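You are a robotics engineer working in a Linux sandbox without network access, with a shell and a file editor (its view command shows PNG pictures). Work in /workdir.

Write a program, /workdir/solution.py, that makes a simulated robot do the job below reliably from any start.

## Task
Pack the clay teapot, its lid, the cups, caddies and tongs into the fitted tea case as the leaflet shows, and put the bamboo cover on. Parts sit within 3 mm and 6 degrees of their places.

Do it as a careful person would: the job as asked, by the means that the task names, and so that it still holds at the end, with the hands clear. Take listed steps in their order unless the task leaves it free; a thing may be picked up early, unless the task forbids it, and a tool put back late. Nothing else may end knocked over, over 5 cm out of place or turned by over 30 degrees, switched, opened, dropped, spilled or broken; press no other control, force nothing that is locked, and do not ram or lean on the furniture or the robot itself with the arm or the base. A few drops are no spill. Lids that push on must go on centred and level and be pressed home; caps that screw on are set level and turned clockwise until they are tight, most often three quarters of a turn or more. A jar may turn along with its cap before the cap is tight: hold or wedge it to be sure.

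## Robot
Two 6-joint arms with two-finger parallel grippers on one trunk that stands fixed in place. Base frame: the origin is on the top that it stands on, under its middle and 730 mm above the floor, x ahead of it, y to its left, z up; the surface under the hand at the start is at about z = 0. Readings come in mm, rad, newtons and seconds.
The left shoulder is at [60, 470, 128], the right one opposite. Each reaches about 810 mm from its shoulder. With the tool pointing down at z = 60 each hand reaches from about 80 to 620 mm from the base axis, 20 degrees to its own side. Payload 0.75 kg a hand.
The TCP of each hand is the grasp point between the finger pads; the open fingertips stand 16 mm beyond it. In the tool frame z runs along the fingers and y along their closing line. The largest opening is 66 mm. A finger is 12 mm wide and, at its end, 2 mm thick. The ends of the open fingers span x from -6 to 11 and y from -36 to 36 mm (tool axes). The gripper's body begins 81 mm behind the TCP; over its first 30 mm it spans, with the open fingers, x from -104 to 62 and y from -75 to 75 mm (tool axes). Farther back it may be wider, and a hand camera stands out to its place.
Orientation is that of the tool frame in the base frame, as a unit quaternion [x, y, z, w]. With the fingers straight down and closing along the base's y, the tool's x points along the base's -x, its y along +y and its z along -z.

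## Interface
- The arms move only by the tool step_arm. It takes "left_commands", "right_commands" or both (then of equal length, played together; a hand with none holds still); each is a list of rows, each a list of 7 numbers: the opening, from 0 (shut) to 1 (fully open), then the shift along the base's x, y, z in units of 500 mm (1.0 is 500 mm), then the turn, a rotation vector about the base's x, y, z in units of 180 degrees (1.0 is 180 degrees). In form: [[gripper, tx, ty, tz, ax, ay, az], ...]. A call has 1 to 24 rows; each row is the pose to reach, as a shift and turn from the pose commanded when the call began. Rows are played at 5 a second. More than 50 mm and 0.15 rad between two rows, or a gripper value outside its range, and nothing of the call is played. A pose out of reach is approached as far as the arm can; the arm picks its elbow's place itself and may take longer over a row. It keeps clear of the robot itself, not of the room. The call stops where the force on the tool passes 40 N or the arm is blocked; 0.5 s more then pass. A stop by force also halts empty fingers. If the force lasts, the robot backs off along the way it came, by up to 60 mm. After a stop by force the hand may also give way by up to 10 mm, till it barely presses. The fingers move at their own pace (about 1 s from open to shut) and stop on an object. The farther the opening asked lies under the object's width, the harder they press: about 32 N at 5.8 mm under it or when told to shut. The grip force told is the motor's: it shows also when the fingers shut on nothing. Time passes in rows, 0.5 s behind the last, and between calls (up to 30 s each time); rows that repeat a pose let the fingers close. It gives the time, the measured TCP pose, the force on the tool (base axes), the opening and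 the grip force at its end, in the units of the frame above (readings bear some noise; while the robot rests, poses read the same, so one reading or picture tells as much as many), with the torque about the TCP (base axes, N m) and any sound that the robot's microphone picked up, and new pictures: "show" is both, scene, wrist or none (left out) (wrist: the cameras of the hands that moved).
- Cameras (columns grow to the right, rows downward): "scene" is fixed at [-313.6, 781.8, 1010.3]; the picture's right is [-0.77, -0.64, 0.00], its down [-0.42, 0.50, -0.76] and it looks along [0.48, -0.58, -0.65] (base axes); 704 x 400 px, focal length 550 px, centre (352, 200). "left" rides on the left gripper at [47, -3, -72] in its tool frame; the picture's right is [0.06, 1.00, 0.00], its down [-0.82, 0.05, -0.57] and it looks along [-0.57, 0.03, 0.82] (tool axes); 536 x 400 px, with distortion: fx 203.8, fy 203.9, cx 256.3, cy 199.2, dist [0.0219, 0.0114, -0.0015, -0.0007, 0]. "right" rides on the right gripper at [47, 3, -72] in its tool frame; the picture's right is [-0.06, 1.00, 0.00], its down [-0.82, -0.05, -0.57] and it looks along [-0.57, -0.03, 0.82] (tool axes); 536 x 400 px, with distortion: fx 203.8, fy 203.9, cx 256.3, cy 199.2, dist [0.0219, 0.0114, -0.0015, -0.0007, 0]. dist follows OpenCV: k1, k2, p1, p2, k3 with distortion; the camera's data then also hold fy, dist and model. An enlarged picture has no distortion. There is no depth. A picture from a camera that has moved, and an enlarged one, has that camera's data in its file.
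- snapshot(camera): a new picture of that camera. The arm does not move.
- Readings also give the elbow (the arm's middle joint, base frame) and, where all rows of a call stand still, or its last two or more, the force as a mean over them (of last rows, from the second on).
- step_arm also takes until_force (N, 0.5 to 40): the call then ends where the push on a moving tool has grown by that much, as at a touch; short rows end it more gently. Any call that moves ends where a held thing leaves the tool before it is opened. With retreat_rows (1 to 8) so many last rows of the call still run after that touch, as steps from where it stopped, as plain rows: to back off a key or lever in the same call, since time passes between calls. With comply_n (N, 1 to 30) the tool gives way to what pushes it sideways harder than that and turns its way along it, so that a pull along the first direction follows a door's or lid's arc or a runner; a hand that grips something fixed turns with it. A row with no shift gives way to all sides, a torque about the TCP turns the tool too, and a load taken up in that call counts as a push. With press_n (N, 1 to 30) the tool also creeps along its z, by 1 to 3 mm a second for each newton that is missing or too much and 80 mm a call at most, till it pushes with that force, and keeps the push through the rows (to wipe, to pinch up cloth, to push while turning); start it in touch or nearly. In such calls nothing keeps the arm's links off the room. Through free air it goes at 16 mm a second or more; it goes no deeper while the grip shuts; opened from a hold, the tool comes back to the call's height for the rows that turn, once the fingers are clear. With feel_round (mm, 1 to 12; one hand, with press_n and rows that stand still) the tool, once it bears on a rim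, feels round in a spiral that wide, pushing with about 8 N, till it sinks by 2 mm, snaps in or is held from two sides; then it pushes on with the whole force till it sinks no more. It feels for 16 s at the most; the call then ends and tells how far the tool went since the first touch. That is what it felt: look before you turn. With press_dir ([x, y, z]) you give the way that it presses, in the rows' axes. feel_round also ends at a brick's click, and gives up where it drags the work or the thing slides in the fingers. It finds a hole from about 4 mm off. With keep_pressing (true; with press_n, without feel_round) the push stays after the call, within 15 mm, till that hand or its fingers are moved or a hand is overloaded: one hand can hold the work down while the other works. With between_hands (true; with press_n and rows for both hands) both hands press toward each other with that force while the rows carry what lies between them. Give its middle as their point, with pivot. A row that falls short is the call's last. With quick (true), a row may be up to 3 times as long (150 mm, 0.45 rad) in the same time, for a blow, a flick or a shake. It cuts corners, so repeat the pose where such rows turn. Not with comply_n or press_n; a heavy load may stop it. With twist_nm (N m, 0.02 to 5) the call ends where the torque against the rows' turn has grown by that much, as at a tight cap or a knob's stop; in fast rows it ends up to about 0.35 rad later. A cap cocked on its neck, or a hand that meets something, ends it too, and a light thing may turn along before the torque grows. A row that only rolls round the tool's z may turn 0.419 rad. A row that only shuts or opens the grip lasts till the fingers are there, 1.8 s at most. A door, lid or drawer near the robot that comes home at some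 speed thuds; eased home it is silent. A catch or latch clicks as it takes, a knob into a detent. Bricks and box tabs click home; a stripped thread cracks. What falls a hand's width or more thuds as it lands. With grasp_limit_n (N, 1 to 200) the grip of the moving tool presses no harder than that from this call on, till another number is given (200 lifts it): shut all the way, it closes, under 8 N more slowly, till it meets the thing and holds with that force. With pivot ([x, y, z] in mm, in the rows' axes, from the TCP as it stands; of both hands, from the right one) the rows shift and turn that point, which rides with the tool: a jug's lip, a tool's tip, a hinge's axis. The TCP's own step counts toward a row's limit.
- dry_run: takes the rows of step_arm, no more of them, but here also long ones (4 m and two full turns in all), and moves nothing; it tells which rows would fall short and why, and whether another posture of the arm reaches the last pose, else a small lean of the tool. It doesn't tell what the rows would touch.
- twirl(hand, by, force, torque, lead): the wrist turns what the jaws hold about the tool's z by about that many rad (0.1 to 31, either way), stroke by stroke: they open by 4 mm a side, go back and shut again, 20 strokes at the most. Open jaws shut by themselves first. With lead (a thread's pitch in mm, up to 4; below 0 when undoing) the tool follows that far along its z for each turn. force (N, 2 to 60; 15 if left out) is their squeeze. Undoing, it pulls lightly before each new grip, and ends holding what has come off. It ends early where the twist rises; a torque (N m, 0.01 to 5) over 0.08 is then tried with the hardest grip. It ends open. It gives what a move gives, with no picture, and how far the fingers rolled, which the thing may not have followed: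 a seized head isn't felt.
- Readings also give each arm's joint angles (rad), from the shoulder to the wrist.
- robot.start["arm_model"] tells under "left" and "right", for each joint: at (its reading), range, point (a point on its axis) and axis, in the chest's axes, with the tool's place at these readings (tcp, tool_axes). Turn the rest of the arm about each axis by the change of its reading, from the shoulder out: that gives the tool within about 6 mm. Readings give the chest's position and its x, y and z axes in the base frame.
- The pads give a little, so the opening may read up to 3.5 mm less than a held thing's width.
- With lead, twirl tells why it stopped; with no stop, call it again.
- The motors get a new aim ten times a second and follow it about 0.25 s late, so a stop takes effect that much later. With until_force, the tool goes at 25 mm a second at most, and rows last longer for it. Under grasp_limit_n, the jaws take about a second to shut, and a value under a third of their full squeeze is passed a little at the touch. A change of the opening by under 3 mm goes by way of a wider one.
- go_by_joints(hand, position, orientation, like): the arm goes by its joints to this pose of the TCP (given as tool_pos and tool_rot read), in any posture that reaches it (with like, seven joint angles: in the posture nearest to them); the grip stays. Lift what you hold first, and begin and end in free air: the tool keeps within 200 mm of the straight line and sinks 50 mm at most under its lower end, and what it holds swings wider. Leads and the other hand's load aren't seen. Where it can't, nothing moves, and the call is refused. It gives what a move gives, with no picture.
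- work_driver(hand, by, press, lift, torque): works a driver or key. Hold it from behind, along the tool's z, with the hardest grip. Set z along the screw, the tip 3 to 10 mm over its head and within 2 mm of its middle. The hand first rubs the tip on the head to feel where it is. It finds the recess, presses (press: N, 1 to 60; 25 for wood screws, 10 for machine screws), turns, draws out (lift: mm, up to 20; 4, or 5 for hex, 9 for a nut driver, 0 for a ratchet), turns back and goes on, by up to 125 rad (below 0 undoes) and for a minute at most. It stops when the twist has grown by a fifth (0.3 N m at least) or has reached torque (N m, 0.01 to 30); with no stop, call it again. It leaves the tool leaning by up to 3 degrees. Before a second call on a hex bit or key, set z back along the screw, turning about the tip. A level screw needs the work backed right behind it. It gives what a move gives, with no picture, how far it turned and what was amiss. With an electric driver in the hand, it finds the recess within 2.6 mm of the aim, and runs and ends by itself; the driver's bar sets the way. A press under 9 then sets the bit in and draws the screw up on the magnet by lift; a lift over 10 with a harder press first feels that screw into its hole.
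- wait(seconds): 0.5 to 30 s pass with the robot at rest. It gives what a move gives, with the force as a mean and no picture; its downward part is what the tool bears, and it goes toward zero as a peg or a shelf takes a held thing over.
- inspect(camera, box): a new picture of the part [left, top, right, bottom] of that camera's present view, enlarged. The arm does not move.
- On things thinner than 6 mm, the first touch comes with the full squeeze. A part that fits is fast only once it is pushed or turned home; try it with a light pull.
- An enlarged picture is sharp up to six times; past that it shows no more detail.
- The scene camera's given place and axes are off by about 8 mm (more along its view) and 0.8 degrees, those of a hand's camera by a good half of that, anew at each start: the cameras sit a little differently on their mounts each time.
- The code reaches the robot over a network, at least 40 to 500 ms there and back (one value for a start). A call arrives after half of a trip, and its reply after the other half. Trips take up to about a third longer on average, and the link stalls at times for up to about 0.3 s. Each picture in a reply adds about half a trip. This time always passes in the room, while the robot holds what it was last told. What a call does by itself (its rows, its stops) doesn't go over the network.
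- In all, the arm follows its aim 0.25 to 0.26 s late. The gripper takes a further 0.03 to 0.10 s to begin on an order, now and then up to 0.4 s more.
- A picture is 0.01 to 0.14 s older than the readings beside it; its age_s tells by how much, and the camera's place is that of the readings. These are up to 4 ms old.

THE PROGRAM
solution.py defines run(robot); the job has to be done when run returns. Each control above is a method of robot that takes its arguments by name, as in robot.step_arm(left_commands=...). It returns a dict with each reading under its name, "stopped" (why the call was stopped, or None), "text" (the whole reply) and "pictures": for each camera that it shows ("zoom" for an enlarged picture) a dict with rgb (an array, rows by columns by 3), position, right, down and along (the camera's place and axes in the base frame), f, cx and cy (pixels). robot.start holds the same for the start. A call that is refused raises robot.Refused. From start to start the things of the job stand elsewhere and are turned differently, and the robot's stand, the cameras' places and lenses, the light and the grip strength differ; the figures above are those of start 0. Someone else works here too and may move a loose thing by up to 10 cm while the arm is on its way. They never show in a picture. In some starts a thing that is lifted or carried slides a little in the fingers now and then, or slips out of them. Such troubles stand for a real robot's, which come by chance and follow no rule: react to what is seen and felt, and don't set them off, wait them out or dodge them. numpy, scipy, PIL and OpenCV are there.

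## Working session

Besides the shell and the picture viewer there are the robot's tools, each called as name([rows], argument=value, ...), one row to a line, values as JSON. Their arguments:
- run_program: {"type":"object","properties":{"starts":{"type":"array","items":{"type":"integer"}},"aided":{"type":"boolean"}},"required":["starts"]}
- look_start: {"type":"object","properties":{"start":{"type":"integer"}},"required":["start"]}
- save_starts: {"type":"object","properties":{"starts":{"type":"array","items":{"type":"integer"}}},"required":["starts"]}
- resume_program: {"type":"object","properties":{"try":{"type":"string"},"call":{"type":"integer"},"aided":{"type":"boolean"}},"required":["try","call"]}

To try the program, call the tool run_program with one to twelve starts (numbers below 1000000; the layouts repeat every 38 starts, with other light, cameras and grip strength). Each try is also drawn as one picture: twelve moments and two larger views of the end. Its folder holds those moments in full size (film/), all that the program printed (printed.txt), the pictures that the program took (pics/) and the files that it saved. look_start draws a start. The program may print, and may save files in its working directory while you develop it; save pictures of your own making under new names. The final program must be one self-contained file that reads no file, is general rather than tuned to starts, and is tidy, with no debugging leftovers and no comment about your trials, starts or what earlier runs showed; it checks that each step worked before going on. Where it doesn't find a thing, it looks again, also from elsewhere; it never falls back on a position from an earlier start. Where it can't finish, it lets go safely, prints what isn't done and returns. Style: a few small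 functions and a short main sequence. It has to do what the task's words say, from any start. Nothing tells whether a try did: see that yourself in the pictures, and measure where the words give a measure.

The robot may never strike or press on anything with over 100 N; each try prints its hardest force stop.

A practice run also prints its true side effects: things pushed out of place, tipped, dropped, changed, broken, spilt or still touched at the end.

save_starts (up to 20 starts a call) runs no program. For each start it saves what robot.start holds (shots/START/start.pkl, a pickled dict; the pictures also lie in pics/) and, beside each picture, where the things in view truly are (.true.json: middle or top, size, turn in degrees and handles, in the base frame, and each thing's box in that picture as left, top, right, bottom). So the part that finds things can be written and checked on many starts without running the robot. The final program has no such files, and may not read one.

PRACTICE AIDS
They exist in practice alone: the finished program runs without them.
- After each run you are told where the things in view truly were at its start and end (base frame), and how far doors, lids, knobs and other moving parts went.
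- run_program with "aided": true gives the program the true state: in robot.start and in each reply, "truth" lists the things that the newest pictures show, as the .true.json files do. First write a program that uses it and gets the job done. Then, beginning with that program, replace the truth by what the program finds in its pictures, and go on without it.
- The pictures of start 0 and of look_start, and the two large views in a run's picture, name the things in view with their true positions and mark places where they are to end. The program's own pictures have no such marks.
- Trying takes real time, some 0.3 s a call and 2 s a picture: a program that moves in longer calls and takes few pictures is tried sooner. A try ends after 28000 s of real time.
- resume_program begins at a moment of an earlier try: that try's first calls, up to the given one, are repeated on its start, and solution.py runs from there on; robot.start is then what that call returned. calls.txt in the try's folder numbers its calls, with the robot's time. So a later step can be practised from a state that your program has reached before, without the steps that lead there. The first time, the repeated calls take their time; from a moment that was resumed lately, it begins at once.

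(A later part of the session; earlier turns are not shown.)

View /workdir/dev/lay.png

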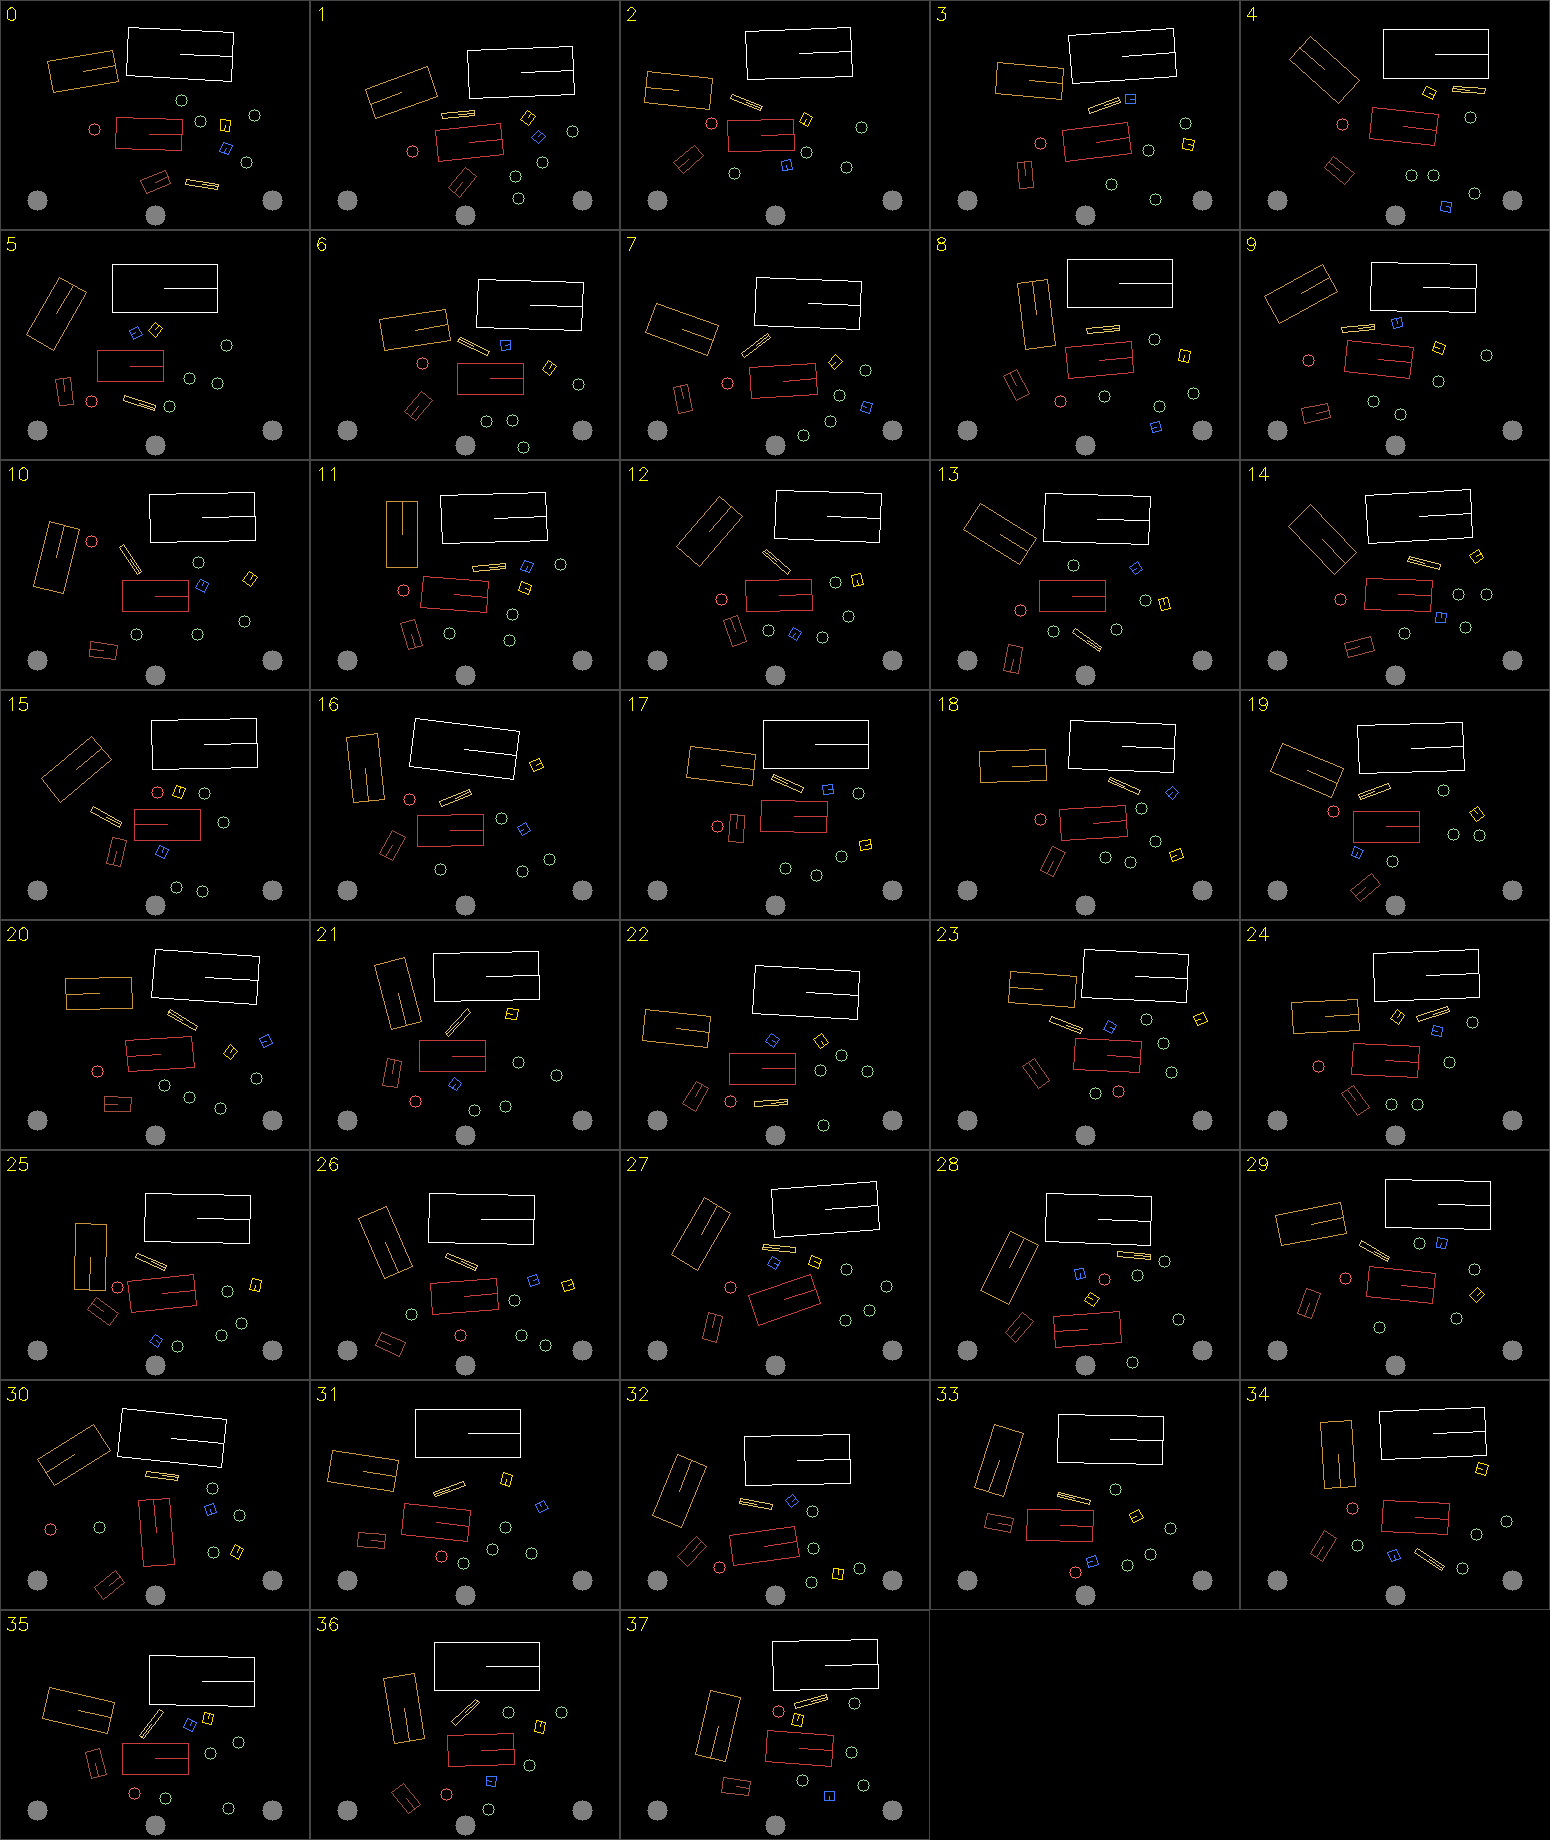

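```bash
cd /workdir; cat > solution.py <<'E'
def run(robot):
    print(robot.start.keys())
    print(robot.start.get('truth'))
    print([m for m in dir(robot) if not m.startswith('_')])
    for box in ([450,40,704,350],[480,60,620,180],[570,120,704,240],[470,110,610,230],[550,180,690,300],[450,150,640,340],[315,135,435,240],[262,150,322,210],[310,110,350,150],[235,235,345,295],[400,222,490,312],[390,140,450,195]):
        r=robot.inspect(camera='scene',box=box)
        print({k:(v if k!='rgb' else v.shape) for k,v in r['pictures']['zoom'].items()})
    print(r.keys(), r['text'])
E
```

```text
(no output)
```

run_program(starts=[1], aided=true)

```text
start 1: the program ran to its end; ended at 2 s after 12 calls; force stops 0; side effects: none; picture: runs/004_start1/film.png
truly, at the start (base frame, mm): fitted tea case middle [290.0, -18.0, 12.0], turned -84.0 degrees; bamboo tongs middle [402.0, 27.0, 9.0], turned -86.0 degrees; clay teapot middle [131.0, 9.0, 30.0], turned 140.0 degrees; clay lid middle [256.0, 210.0, 13.0], turned -59.0 degrees; celadon cup middle [154.0, -200.0, 19.0], turned -173.0 degrees; celadon cup middle [336.0, -429.0, 19.0], turned -162.0 degrees; celadon cup middle [210.0, -309.0, 19.0], turned -116.0 degrees; celadon cup middle [67.0, -214.0, 19.0], turned -164.0 degrees; square caddy middle [313.0, -294.0, 31.0], turned -41.0 degrees; six-sided caddy middle [389.0, -252.0, 31.0], turned -37.0 degrees; bamboo cover middle [489.0, 254.0, 56.0], turned 110.0 degrees; leaflet middle [570.0, -225.0, 133.0], turned -88.0 degrees
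truly, at the end (base frame, mm): fitted tea case middle [290.0, -18.0, 12.0], turned -84.0 degrees; bamboo tongs middle [402.0, 27.0, 9.0], turned -86.0 degrees; clay teapot middle [131.0, 9.0, 30.0], turned 140.0 degrees; clay lid middle [256.0, 210.0, 13.0], turned -59.0 degrees; celadon cup middle [154.0, -200.0, 19.0], turned -173.0 degrees; celadon cup middle [336.0, -429.0, 19.0], turned -162.0 degrees; celadon cup middle [210.0, -309.0, 19.0], turned -116.0 degrees; celadon cup middle [67.0, -214.0, 19.0], turned -164.0 degrees; square caddy middle [313.0, -294.0, 31.0], turned -41.0 degrees; six-sided caddy middle [389.0, -252.0, 31.0], turned -37.0 degrees; bamboo cover middle [489.0, 254.0, 56.0], turned 110.0 degrees; leaflet middle [570.0, -225.0, 133.0], turned -88.0 degrees
age_s': 0.077, 'rgb': (400, 704, 3)}
{'position': array([  71.1, -806.7,  642.6]), 'right': array([ 0.9738, -0.2275,  0.    ]), 'down': array([-0.1448, -0.6199, -0.7712]), 'along': array([ 0.1754,  0.751 , -0.6365]), 'f': 1778.6, 'cx': -274.7, 'cy': 300.0, 'age_s': 0.087, 'rgb': (400, 704, 3)}
{'position': array([  71.1, -806.7,  642.6]), 'right': array([ 0.9738, -0.2275,  0.    ]), 'down': array([-0.1448, -0.6199, -0.7712]), 'along': array([ 0.1754,  0.751 , -0.6365]), 'f': 1778.6, 'cx': -469.3, 'cy': 66.7, 'age_s': 0.067, 'rgb': (400, 704, 3)}
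{'position': array([  71.1, -806.7,  642.6]), 'right': array([ 0.9738, -0.2275,  0.    ]), 'down': array([-0.1448, -0.6199, -0.7712]), 'along': array([ 0.1754,  0.751 , -0.6365]), 'f': 1123.3, 'cx': -37.1, 'cy': 105.3, 'age_s': 0.057, 'rgb': (400, 704, 3)}
{'position': array([  71.1, -806.7,  642.6]), 'right': array([ 0.9738, -0.2275,  0.    ]), 'down': array([-0.1448, -0.6199, -0.7712]), 'along': array([ 0.1754,  0.751 , -0.6365]), 'f': 2032.7, 'cx': 264.4, 'cy': 247.6, 'age_s': 0.057, 'rgb': (400, 704, 3)}
{'position': array([  71.1, -806.7,  642.6]), 'right': array([ 0.9738, -0.2275,  0.    ]), 'down': array([-0.1448, -0.6199, -0.7712]), 'along': array([ 0.1754,  0.751 , -0.6365]), 'f': 3557.3, 'cx': 752.0, 'cy': 333.3, 'age_s': 0.047, 'rgb': (400, 704, 3)}
{'position': array([  71.1, -806.7,  642.6]), 'right': array([ 0.9738, -0.2275,  0.    ]), 'down': array([-0.1448, -0.6199, -0.7712]), 'along': array([ 0.1754,  0.751 , -0.6365]), 'f': 5335.9, 'cx': 572.0, 'cy': 900.0, 'age_s': 0.047, 'rgb': (400, 704, 3)}
{'position': array([  71.1, -806.7,  642.6]), 'right': array([ 0.9738, -0.2275,  0.    ]), 'down': array([-0.1448, -0.6199, -0.7712]), 'along': array([ 0.1754,  0.751 , -0.6365]), 'f': 3415.0, 'cx': 748.8, 'cy': -216.0, 'age_s': 0.104, 'rgb': (400, 704, 3)}
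{'position': array([  71.1, -806.7,  642.6]), 'right': array([ 0.9738, -0.2275,  0.    ]), 'down': array([-0.1448, -0.6199, -0.7712]), 'along': array([ 0.1754,  0.751 , -0.6365]), 'f': 2371.5, 'cx': -61.3, 'cy': -97.8, 'age_s': 0.094, 'rgb': (400, 704, 3)}
{'position': array([  71.1, -806.7,  642.6]), 'right': array([ 0.9738, -0.2275,  0.    ]), 'down': array([-0.1448, -0.6199, -0.7712]), 'along': array([ 0.1754,  0.751 , -0.6365]), 'f': 3880.6, 'cx': -142.5, 'cy': 436.4, 'age_s': 0.093, 'rgb': (400, 704, 3)}
dict_keys(['stopped', 'text', '7.27 times; it has an f, cx and cy of its own', 'truth', 'pictures']) 7.27 times; it has an f, cx and cy of its own
```

```bash
cd /workdir; ls runs/004_start1 runs/004_start1/pics; head -c 5000 runs/004_start1/printed.txt; cat > dev/grid.py <<'E'
import sys,cv2,numpy as np
out,cols,scale=sys.argv[1],int(sys.argv[2]),float(sys.argv[3])
ims=[cv2.imread(f) for f in sys.argv[4:]]
h=max(i.shape[0] for i in ims);w=max(i.shape[1] for i in ims)
o=[]
for f,i in zip(sys.argv[4:],ims):
    z=np.zeros((h,w,3),np.uint8);z[:i.shape[0],:i.shape[1]]=i
    z=cv2.resize(z,None,fx=scale,fy=scale,interpolation=cv2.INTER_AREA if scale<1 else cv2.INTER_CUBIC)
    cv2.putText(z,f.split('/')[-1][:-4],(3,14),0,0.45,(0,255,255),1);o.append(z)
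while len(o)%cols:o.append(np.zeros_like(o[0]))
cv2.imwrite(out,np.vstack([np.hstack(o[i:i+cols]) for i in range(0,len(o),cols)]))
E
P=runs/004_start1/pics; python3 dev/grid.py dev/a.png 2 1.1 $(ls $P/*zoom*.png | head -6);  python3 dev/grid.py dev/b.png 2 1.1 $(ls $P/*zoom*.png | tail -6)
```

```text
runs/004_start1:
calls.txt
film
film.png
pics
printed.txt
solution.py

runs/004_start1/pics:
000_left.json
000_left.png
000_right.json
000_right.png
000_scene.json
000_scene.png
001_zoom.json
001_zoom.png
002_zoom.json
002_zoom.png
003_zoom.json
003_zoom.png
004_zoom.json
004_zoom.png
005_zoom.json
005_zoom.png
006_zoom.json
006_zoom.png
007_zoom.json
007_zoom.png
008_zoom.json
008_zoom.png
009_zoom.json
009_zoom.png
010_zoom.json
010_zoom.png
011_zoom.json
011_zoom.png
012_zoom.json
012_zoom.png
dict_keys(['stopped', 'text', 'time', 'left_tool_pos', 'left_tool_rot', 'left_ft_force', 'left_ft_torque', 'left_grip_width', 'left_gripper_force', 'left_joint angles', 'left_elbow', 'right_tool_pos', 'right_tool_rot', 'right_ft_force', 'right_ft_torque', 'right_grip_width', 'right_gripper_force', 'right_joint angles', 'right_elbow', 'chest position', 'chest axes', 'truth', 'pictures', 'arm_model'])
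[{'name': 'fitted tea case', 'centre': [290.0, -18.0, 12.0], 'size': [264.0, 124.0, 24.0], 'yaw': -84.0, 'tilt': 0, 'foot_top_z': [0.0, 24.0]}, {'name': 'bamboo tongs', 'centre': [402.0, 27.0, 9.0], 'size': [130.0, 20.0, 18.0], 'yaw': -86.0, 'tilt': 0, 'foot_top_z': [0.0, 18.0]}, {'name': 'clay teapot', 'centre': [131.0, 9.0, 30.0], 'size': [107.0, 58.0, 60.0], 'yaw': 140.0, 'tilt': 0, 'foot_top_z': [0.0, 60.0]}, {'name': 'clay lid', 'centre': [256.0, 210.0, 13.0], 'size': [49.0, 49.0, 26.0], 'yaw': -59.0, 'tilt': 0, 'foot_top_z': [0.0, 26.0]}, {'name': 'celadon cup', 'centre': [154.0, -200.0, 19.0], 'size': [55.0, 55.0, 38.0], 'yaw': -173.0, 'tilt': 0, 'foot_top_z': [0.0, 38.0]}, {'name': 'celadon cup', 'centre': [336.0, -429.0, 19.0], 'size': [55.0, 55.0, 38.0], 'yaw': -162.0, 'tilt': 0, 'foot_top_z': [0.0, 38.0]}, {'name': 'celadon cup', 'centre': [210.0, -309.0, 19.0], 'size': [55.0, 55.0, 38.0], 'yaw': -116.0, 'tilt': 0, 'foot_top_z': [0.0, 38.0]}, {'name': 'celadon cup', 'centre': [67.0, -214.0, 19.0], 'size': [55.0, 55.0, 38.0], 'yaw': -164.0, 'tilt': 0, 'foot_top_z': [0.0, 38.0]}, {'name': 'square caddy', 'centre': [313.0, -294.0, 31.0], 'size': [38.0, 38.0, 62.0], 'yaw': -41.0, 'tilt': 0, 'foot_top_z': [0.0, 62.0]}, {'name': 'six-sided caddy', 'centre': [389.0, -252.0, 31.0], 'size': [44.0, 38.0, 62.0], 'yaw': -37.0, 'tilt': 0, 'foot_top_z': [0.0, 62.0]}, {'name': 'bamboo cover', 'centre': [489.0, 254.0, 56.0], 'size': [264.0, 124.0, 111.0], 'yaw': 110.0, 'tilt': 0, 'foot_top_z': [0.0, 111.0]}, {'name': 'leaflet', 'centre': [570.0, -225.0, 133.0], 'size': [420.0, 193.0, 265.0], 'yaw': -88.0, 'tilt': 0, 'foot_top_z': [0.0, 265.0]}]
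['Refused', 'start']
{'position': array([  71.1, -806.7,  642.6]), 'right': array([ 0.9738, -0.2275,  0.    ]), 'down': array([-0.1448, -0.6199, -0.7712]), 'along': array([ 0.1754,  0.751 , -0.6365]), 'f': 688.5, 'cx': 249.8, 'cy': 206.5, 'age_s': 0.041, 'rgb': (400, 704, 3)}
{'position': array([  71.1, -806.7,  642.6]), 'right': array([ 0.9738, -0.2275,  0.    ]), 'down': array([-0.1448, -0.6199, -0.7712]), 'along': array([ 0.1754,  0.751 , -0.6365]), 'f': 1778.6, 'cx': -308.0, 'cy': 466.7, 'age_s': 0.098, 'rgb': (400, 704, 3)}
{'position': array([  71.1, -806.7,  642.6]), 'right': array([ 0.9738, -0.2275,  0.    ]), 'down': array([-0.1448, -0.6199, -0.7712]), 'along': array([ 0.1754,  0.751 , -0.6365]), 'f': 1778.6, 'cx': -469.3, 'cy': 266.7, 'age_s': 0.077, 'rgb': (400, 704, 3)}
{'position': array([  71.1, -806.7,  642.6]), 'right': array([ 0.9738, -0.2275,  0.    ]), 'down': array([-0.1448, -0.6199, -0.7712]), 'along': array([ 0.1754,  0.751 , -0.6365]), 'f': 1778.6, 'cx': -274.7, 'cy': 300.0, 'age_s': 0.087, 'rgb': (400, 704, 3)}
{'position': array([  71.1, -806.7,  642.6]), 'right': array([ 0.9738, -0.2275,  0.    ]), 'down': array([-0.1448, -0.6199, -0.7712]), 'along': array([ 0.1754,  0.751 , -0.6365]), 'f': 1778.6, 'cx': -469.3, 'cy': 66.7, 'age_s': 0.067, 'rgb': (400, 704, 3)}
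{'position': array([  71.1, -806.7,  642.6]), 'right': array([ 0.9738, -0.2275,  0.    ]), 'down': array([-0.1448, -0.6199, -0.7712]), 'along': array([ 0.1754,  0.751 , -0.6365]), 'f': 1123.3, 'cx': -37.1, 'cy': 105.3, 'age_s': 0.057, 'rgb': (400, 704, 3)}
{'position': array([  71.1, -806.7,  642.6]), 'right': array([ 0.9738, -0.2275,  0.    ]), 'down': array([-0.1448, -0.6199, -0.7712]), 'along': array([ 0.1754,  0.751 , -0.6365]), 'f': 2032.7, 'cx': 264.4, 'cy': 247.6, 'age_s': 0.057, 'rgb': (400, 704, 3)}
{'position': array([  71.1, -806.7,  642.6]), 'right': array([ 0.9738, -0.2275,  0.    ]), 'down': array([-0.1448, -0.6199, -0.7712]), 'along': array([ 0.1754,  0.751 , -0.6365]), 'f': 3557.3, 'cx': 752.0, 'cy': 333.3, 'age_s': 0.047, 'rgb': (400, 704, 3)}
{'position': array([  71.1, -806.7,  642.6]), 'right': array([ 0.9738, -0.2275,  0.    ]), 'down': array([-0.1448, -0.6199, -0.7712]), 'along': array([ 0.1754,  0.751 , -0.6365]), 'f': 5335.9, 'cx': 572.0, 'cy': 900.0, 'age_s': 0.047, 'rgb': (400, 704, 3)}
{'position': array([  71.1, -806.7,  642.6]), 'right': array([ 0.9738, -0.2275,  0.    ]), 'down': array([-0.1448, -0.6199, -0.7712]), 'along': array([ 0.1754,  0.751 , -0.6365]), 'f': 3415.0, 'cx': 748.8, 'cy': -216.0, 'age_s': 0.104, 'rgb': (400, 704, 3)}
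{'position': array([  71.1, -806.7,  642.6]), 'right': array([ 0.9738, -0.2275,  0.    ]), 'down': array([-0.1448, -0.6199, -0.7712]), 'along': array([ 0.1754,  0.751 , -0.6365]), 'f': 2371.5, 'cx': -61.3, 'cy': -97.8, 'age_s': 0.094, 'rgb': (400, 704, 3)}
{'position': array([  71.1, -806.7,  642.6]), 'right': array([ 0.9738, -0.2275
```

View /workdir/dev/a.png

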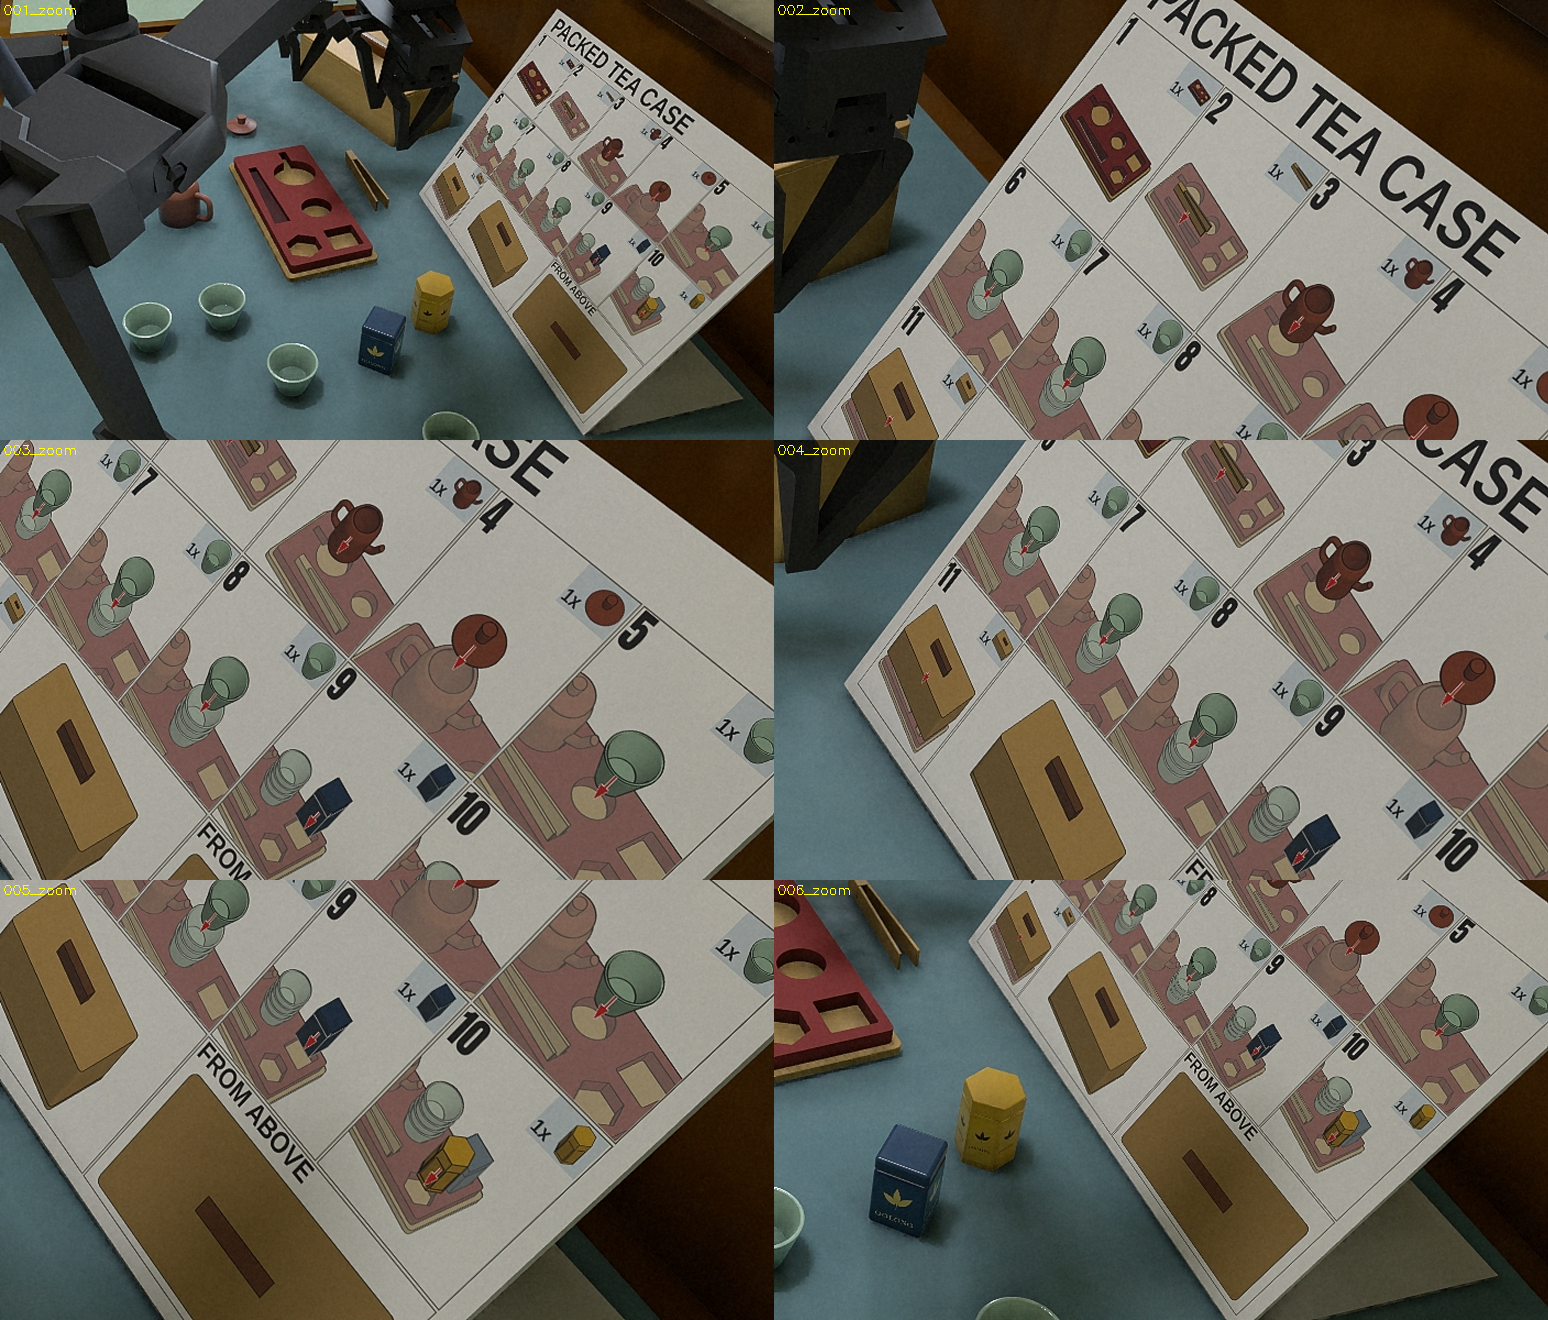

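View /workdir/dev/b.png

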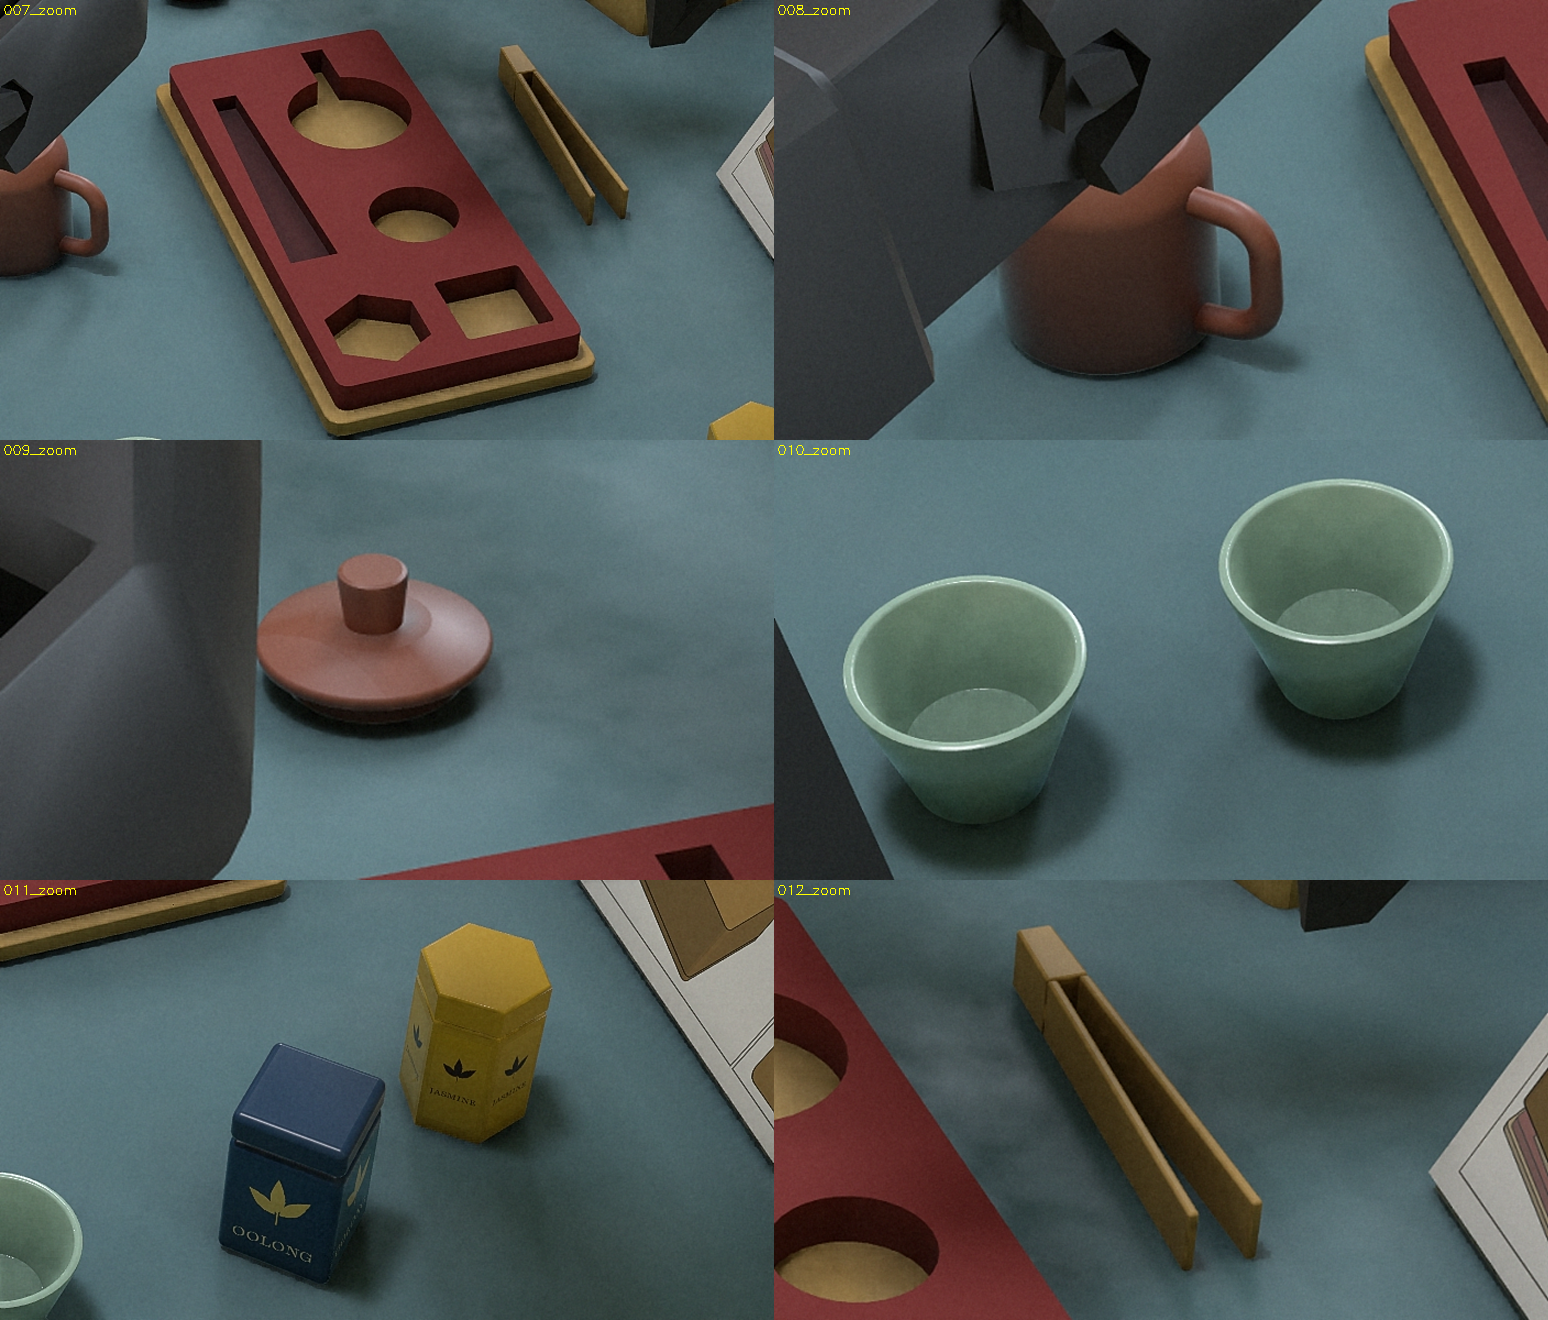

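View /workdir/runs/004_start1/film.png

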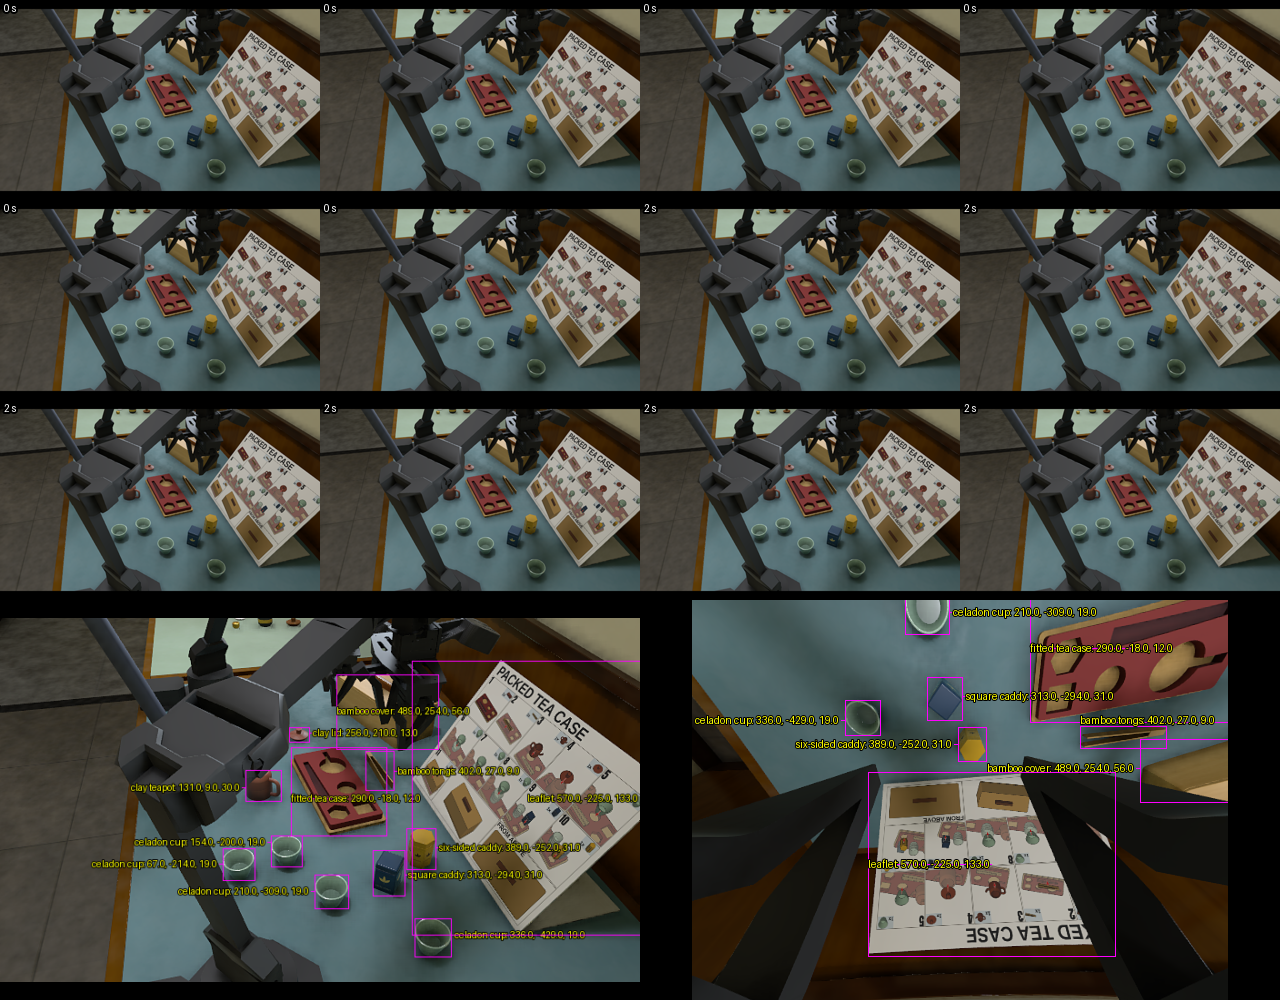

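```bash
cd /workdir; cat > dev/exlib.py <<'E'
import numpy as np, pickle, time
from scipy.spatial.transform import Rotation as Ro
LOG=[]
def down(yaw,pitch=0,roll=0):
    return (Ro.from_euler('z',yaw,degrees=True)*Ro.from_euler('y',180+pitch,degrees=True)*Ro.from_euler('x',roll,degrees=True))
class Arm:
    def __init__(s,robot,side):
        s.r=robot;s.side=side;s.last=robot.start;s.g=1.0
    def pos(s): return np.array(s.last[s.side+'_tool_pos'])
    def rot(s): return Ro.from_quat(s.last[s.side+'_tool_rot'])
    def rel(s,d,w=(0,0,0),g=None,tag='',step=40,hold=0,**kw):
        d=np.array(d,float);w=np.array(w,float)
        if g is not None:s.g=g
        n=int(max(1,np.ceil(np.linalg.norm(d)/step),np.ceil(np.linalg.norm(w)/0.14)))
        k=int(np.ceil(n/20));m=int(np.ceil(n/k))
        for j in range(k):
            rows=[[s.g,*(d/k*(i+1)/m/500),*(w/k*(i+1)/m/np.pi)] for i in range(m)]
            rows+=[rows[-1]]*hold
            t=time.time()
            s.last=s.r.step_arm(**{s.side+'_commands':rows},**kw)
            LOG.append(dict(kind='move',side=s.side,tag=tag,d=d/k,w=w/k,g=s.g,r=s.last,dt=time.time()-t))
            if s.last['stopped']: print('STOP',s.last['stopped'])
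        return s.last
    def go(s,p,R,**kw):
        return s.rel(np.array(p)-s.pos(),(R*s.rot().inv()).as_rotvec(),**kw)
    def snap(s,tag='',box=None,cam=None):
        t=time.time();cam=cam or s.side
        r=s.r.snapshot(camera=cam) if box is None else s.r.inspect(camera=cam,box=box)
        LOG.append(dict(kind='pic',side=s.side,cam=cam,tag=tag,box=box,pic=list(r['pictures'].values())[0],truth=r.get('truth'),r={k:v for k,v in s.last.items() if k!='pictures'},dt=time.time()-t))
        return r
    def show(s,t=''):
        l=s.last;k=s.side
        print(t,l['time'],l[k+'_tool_pos'],np.round((s.rot()*down(0).inv()).as_rotvec(degrees=True),2),l[k+'_ft_force'],l[k+'_grip_width'],l[k+'_joint angles'])
def save(robot):
    pickle.dump(dict(start=robot.start,log=LOG),open('log.pkl','wb'))
def truth(robot,name): return [t for t in robot.start['truth'] if name in t['name']]
E
cat dev/exlib.py > solution.py; cat >> solution.py <<'E'
def run(robot):
    L,R=Arm(robot,'left'),Arm(robot,'right')
    c=np.array(truth(robot,'case')[0]['centre'])
    R.go([250,-430,300],down(0));R.show();print(R.last['text'])
    for A,O,sg in((L,R,-1),(R,L,1)):
        A.last=O.last if A is R else A.last
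        A.go([c[0],c[1],220],down(0));A.show('go')
        for i in range(3):
            A.go([c[0],c[1],220],down(0));A.show('fix')
        for g in (1,0.66,0.33,0,1):
            A.rel([0,0,0],g=g);A.show('grip');A.snap('finger');A.snap('fingerz',[150,100,400,287])
        for ax in range(3):
            for sn in(1,-1):
                for i in range(6):
                    d=np.zeros(3);d[ax]=sn
                    A.rel(d);A.show(f'step{ax}{sn}')
        for yaw in (-45,0,45,90,135,180):
            for (dx,dy,z) in((0,0,150),(0,0,90),(-40,50*sg,120),(20,-50*sg,120)):
                A.go([c[0]+dx,c[1]+dy,z],down(sg*yaw*0.999));A.show(f'pose {yaw}');A.snap('case')
        A.go([c[0],c[1],250],down(sg*90));A.go([250,-430*sg,300],down(0))
    print('times',np.mean([l['dt'] for l in LOG if l['kind']=='move']),np.mean([l['dt'] for l in LOG if l['kind']=='pic']))
    save(robot)
E
```

```text
(no output)
```

run_program(starts=[1], aided=true)

```text
start 1: the program ran to its end; ended at 169 s after 211 calls; force stops 0; side effects: none; picture: runs/005_start1/film.png
truly, at the start (base frame, mm): fitted tea case middle [290.0, -18.0, 12.0], turned -84.0 degrees; bamboo tongs middle [402.0, 27.0, 9.0], turned -86.0 degrees; clay teapot middle [131.0, 9.0, 30.0], turned 140.0 degrees; clay lid middle [256.0, 210.0, 13.0], turned -59.0 degrees; celadon cup middle [154.0, -200.0, 19.0], turned -173.0 degrees; celadon cup middle [336.0, -429.0, 19.0], turned -162.0 degrees; celadon cup middle [210.0, -309.0, 19.0], turned -116.0 degrees; celadon cup middle [67.0, -214.0, 19.0], turned -164.0 degrees; square caddy middle [313.0, -294.0, 31.0], turned -41.0 degrees; six-sided caddy middle [389.0, -252.0, 31.0], turned -37.0 degrees; bamboo cover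 middle [489.0, 254.0, 56.0], turned 110.0 degrees; leaflet middle [570.0, -225.0, 133.0], turned -88.0 degrees
truly, at the end (base frame, mm): fitted tea case middle [290.0, -18.0, 12.0], turned -84.0 degrees; bamboo tongs middle [402.0, 27.0, 9.0], turned -86.0 degrees; clay teapot middle [131.0, 9.0, 30.0], turned 140.0 degrees; clay lid middle [256.0, 210.0, 13.0], turned -59.0 degrees; celadon cup middle [154.0, -200.0, 19.0], turned -173.0 degrees; celadon cup middle [336.0, -429.0, 19.0], turned -162.0 degrees; celadon cup middle [210.0, -309.0, 19.0], turned -116.0 degrees; celadon cup middle [67.0, -214.0, 19.0], turned -164.0 degrees; square caddy middle [313.0, -294.0, 31.0], turned -41.0 degrees; six-sided caddy middle [389.0, -252.0, 31.0], turned -37.0 degrees; bamboo cover middle [489.0, 254.0, 56.0], turned 110.0 degrees; leaflet middle [570.0, -225.0, 133.0], turned -88.0 degrees
1.091]
pose 0 135.8 [287.0, -15.3, 98.0] [ 0.69 -0.23  0.46] [2.3, 2.3, 5.6] 65.5 [1.107, 0.562, 0.0, 1.183, 0.003, 1.384, 1.096]
pose 0 137.1 [252.0, 29.6, 112.8] [-0.57  0.23  0.46] [-7.6, -21.3, -4.6] 65.5 [1.204, 0.693, 0.0, 0.906, 0.0, 1.553, 1.194]
pose 0 138.5 [309.1, -63.3, 107.1] [-1.26  0.69 -0.34] [10.1, 15.4, 1.4] 65.5 [1.021, 0.469, 0.0, 1.311, 0.0, 1.389, 1.026]
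pose 45 140.5 [291.6, -22.6, 163.3] [ 1.53  0.59 44.2 ] [-10.6, -18.3, -6.9] 65.5 [1.082, 0.525, 0.0, 1.028, 0.028, 1.58, 0.311]
pose 45 141.7 [290.1, -17.2, 95.6] [ 1.06 -0.24 45.43] [2.2, 2.4, 4.6] 65.5 [1.096, 0.562, 0.0, 1.192, 0.012, 1.374, 0.302]
pose 45 142.9 [248.9, 30.4, 113.1] [-0.59  0.47 45.28] [-9.0, -20.6, -4.0] 65.5 [1.211, 0.693, 0.0, 0.902, -0.002, 1.559, 0.419]
pose 45 144.3 [309.3, -62.7, 109.3] [-1.06  1.06 45.03] [9.5, 16.8, 1.8] 65.5 [1.023, 0.469, 0.0, 1.302, -0.003, 1.396, 0.237]
pose 90 146.3 [292.7, -22.1, 162.7] [ 1.91 -0.38 89.34] [-9.7, -17.4, -6.7] 65.5 [1.08, 0.525, 0.0, 1.03, 0.026, 1.573, -0.48]
pose 90 147.5 [288.6, -16.2, 97.0] [ 0.51 -0.51 90.32] [1.4, 3.6, 5.2] 65.5 [1.103, 0.565, 0.0, 1.182, 0.005, 1.386, -0.476]
pose 90 148.7 [249.5, 29.3, 110.9] [-0.25  0.38 90.32] [-8.1, -20.7, -4.2] 65.5 [1.21, 0.684, 0.0, 0.929, -0.002, 1.538, -0.368]
pose 90 150.1 [310.7, -63.5, 108.0] [-0.38  1.91 89.51] [9.2, 16.2, 1.3] 65.5 [1.019, 0.473, 0.0, 1.299, -0.002, 1.401, -0.545]
pose 135 152.3 [290.1, -21.4, 163.4] [  1.89  -1.31 134.19] [-10.4, -18.5, -6.8] 65.5 [1.086, 0.52, 0.0, 1.038, 0.028, 1.567, -1.257]
pose 135 153.6 [288.2, -17.9, 95.9] [  0.44  -0.73 135.33] [2.3, 2.7, 4.4] 65.5 [1.101, 0.559, 0.0, 1.197, 0.007, 1.375, -1.262]
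pose 135 154.8 [249.0, 29.8, 113.1] [ -0.15   0.44 135.33] [-7.2, -20.6, -4.8] 65.5 [1.21, 0.684, 0.0, 0.92, -0.002, 1.543, -1.155]
pose 135 156.2 [311.6, -60.8, 107.4] [  0.29   2.33 134.55] [9.4, 16.5, 1.0] 65.5 [1.019, 0.485, 0.0, 1.283, -0.002, 1.407, -1.328]
pose 180 158.3 [291.9, -22.4, 163.8] [  1.79  -2.51 179.29] [-9.1, -17.9, -6.7] 65.5 [1.08, 0.52, 0.0, 1.035, 0.03, 1.571, -2.047]
pose 180 159.5 [292.0, -17.7, 95.3] [   0.18    1.08 -179.65] [1.6, 2.6, 5.0] 65.5 [1.096, 0.565, 0.0, 1.187, 0.003, 1.377, -2.053]
pose 180 160.7 [248.5, 29.0, 113.1] [   0.     -0.72 -180.  ] [-7.9, -20.1, -4.6] 65.5 [1.211, 0.681, 0.0, 0.927, -0.003, 1.541, -1.932]
pose 180 162.1 [308.4, -64.0, 107.9] [  1.08   2.34 179.64] [9.5, 15.9, 1.2] 65.5 [1.023, 0.466, 0.0, 1.312, -0.003, 1.391, -2.114]
times 0.8712545441580819 1.1065342601607828
```

```bash
ls /workdir/runs
```

```text
002_start1
004_start1
005_start1
```

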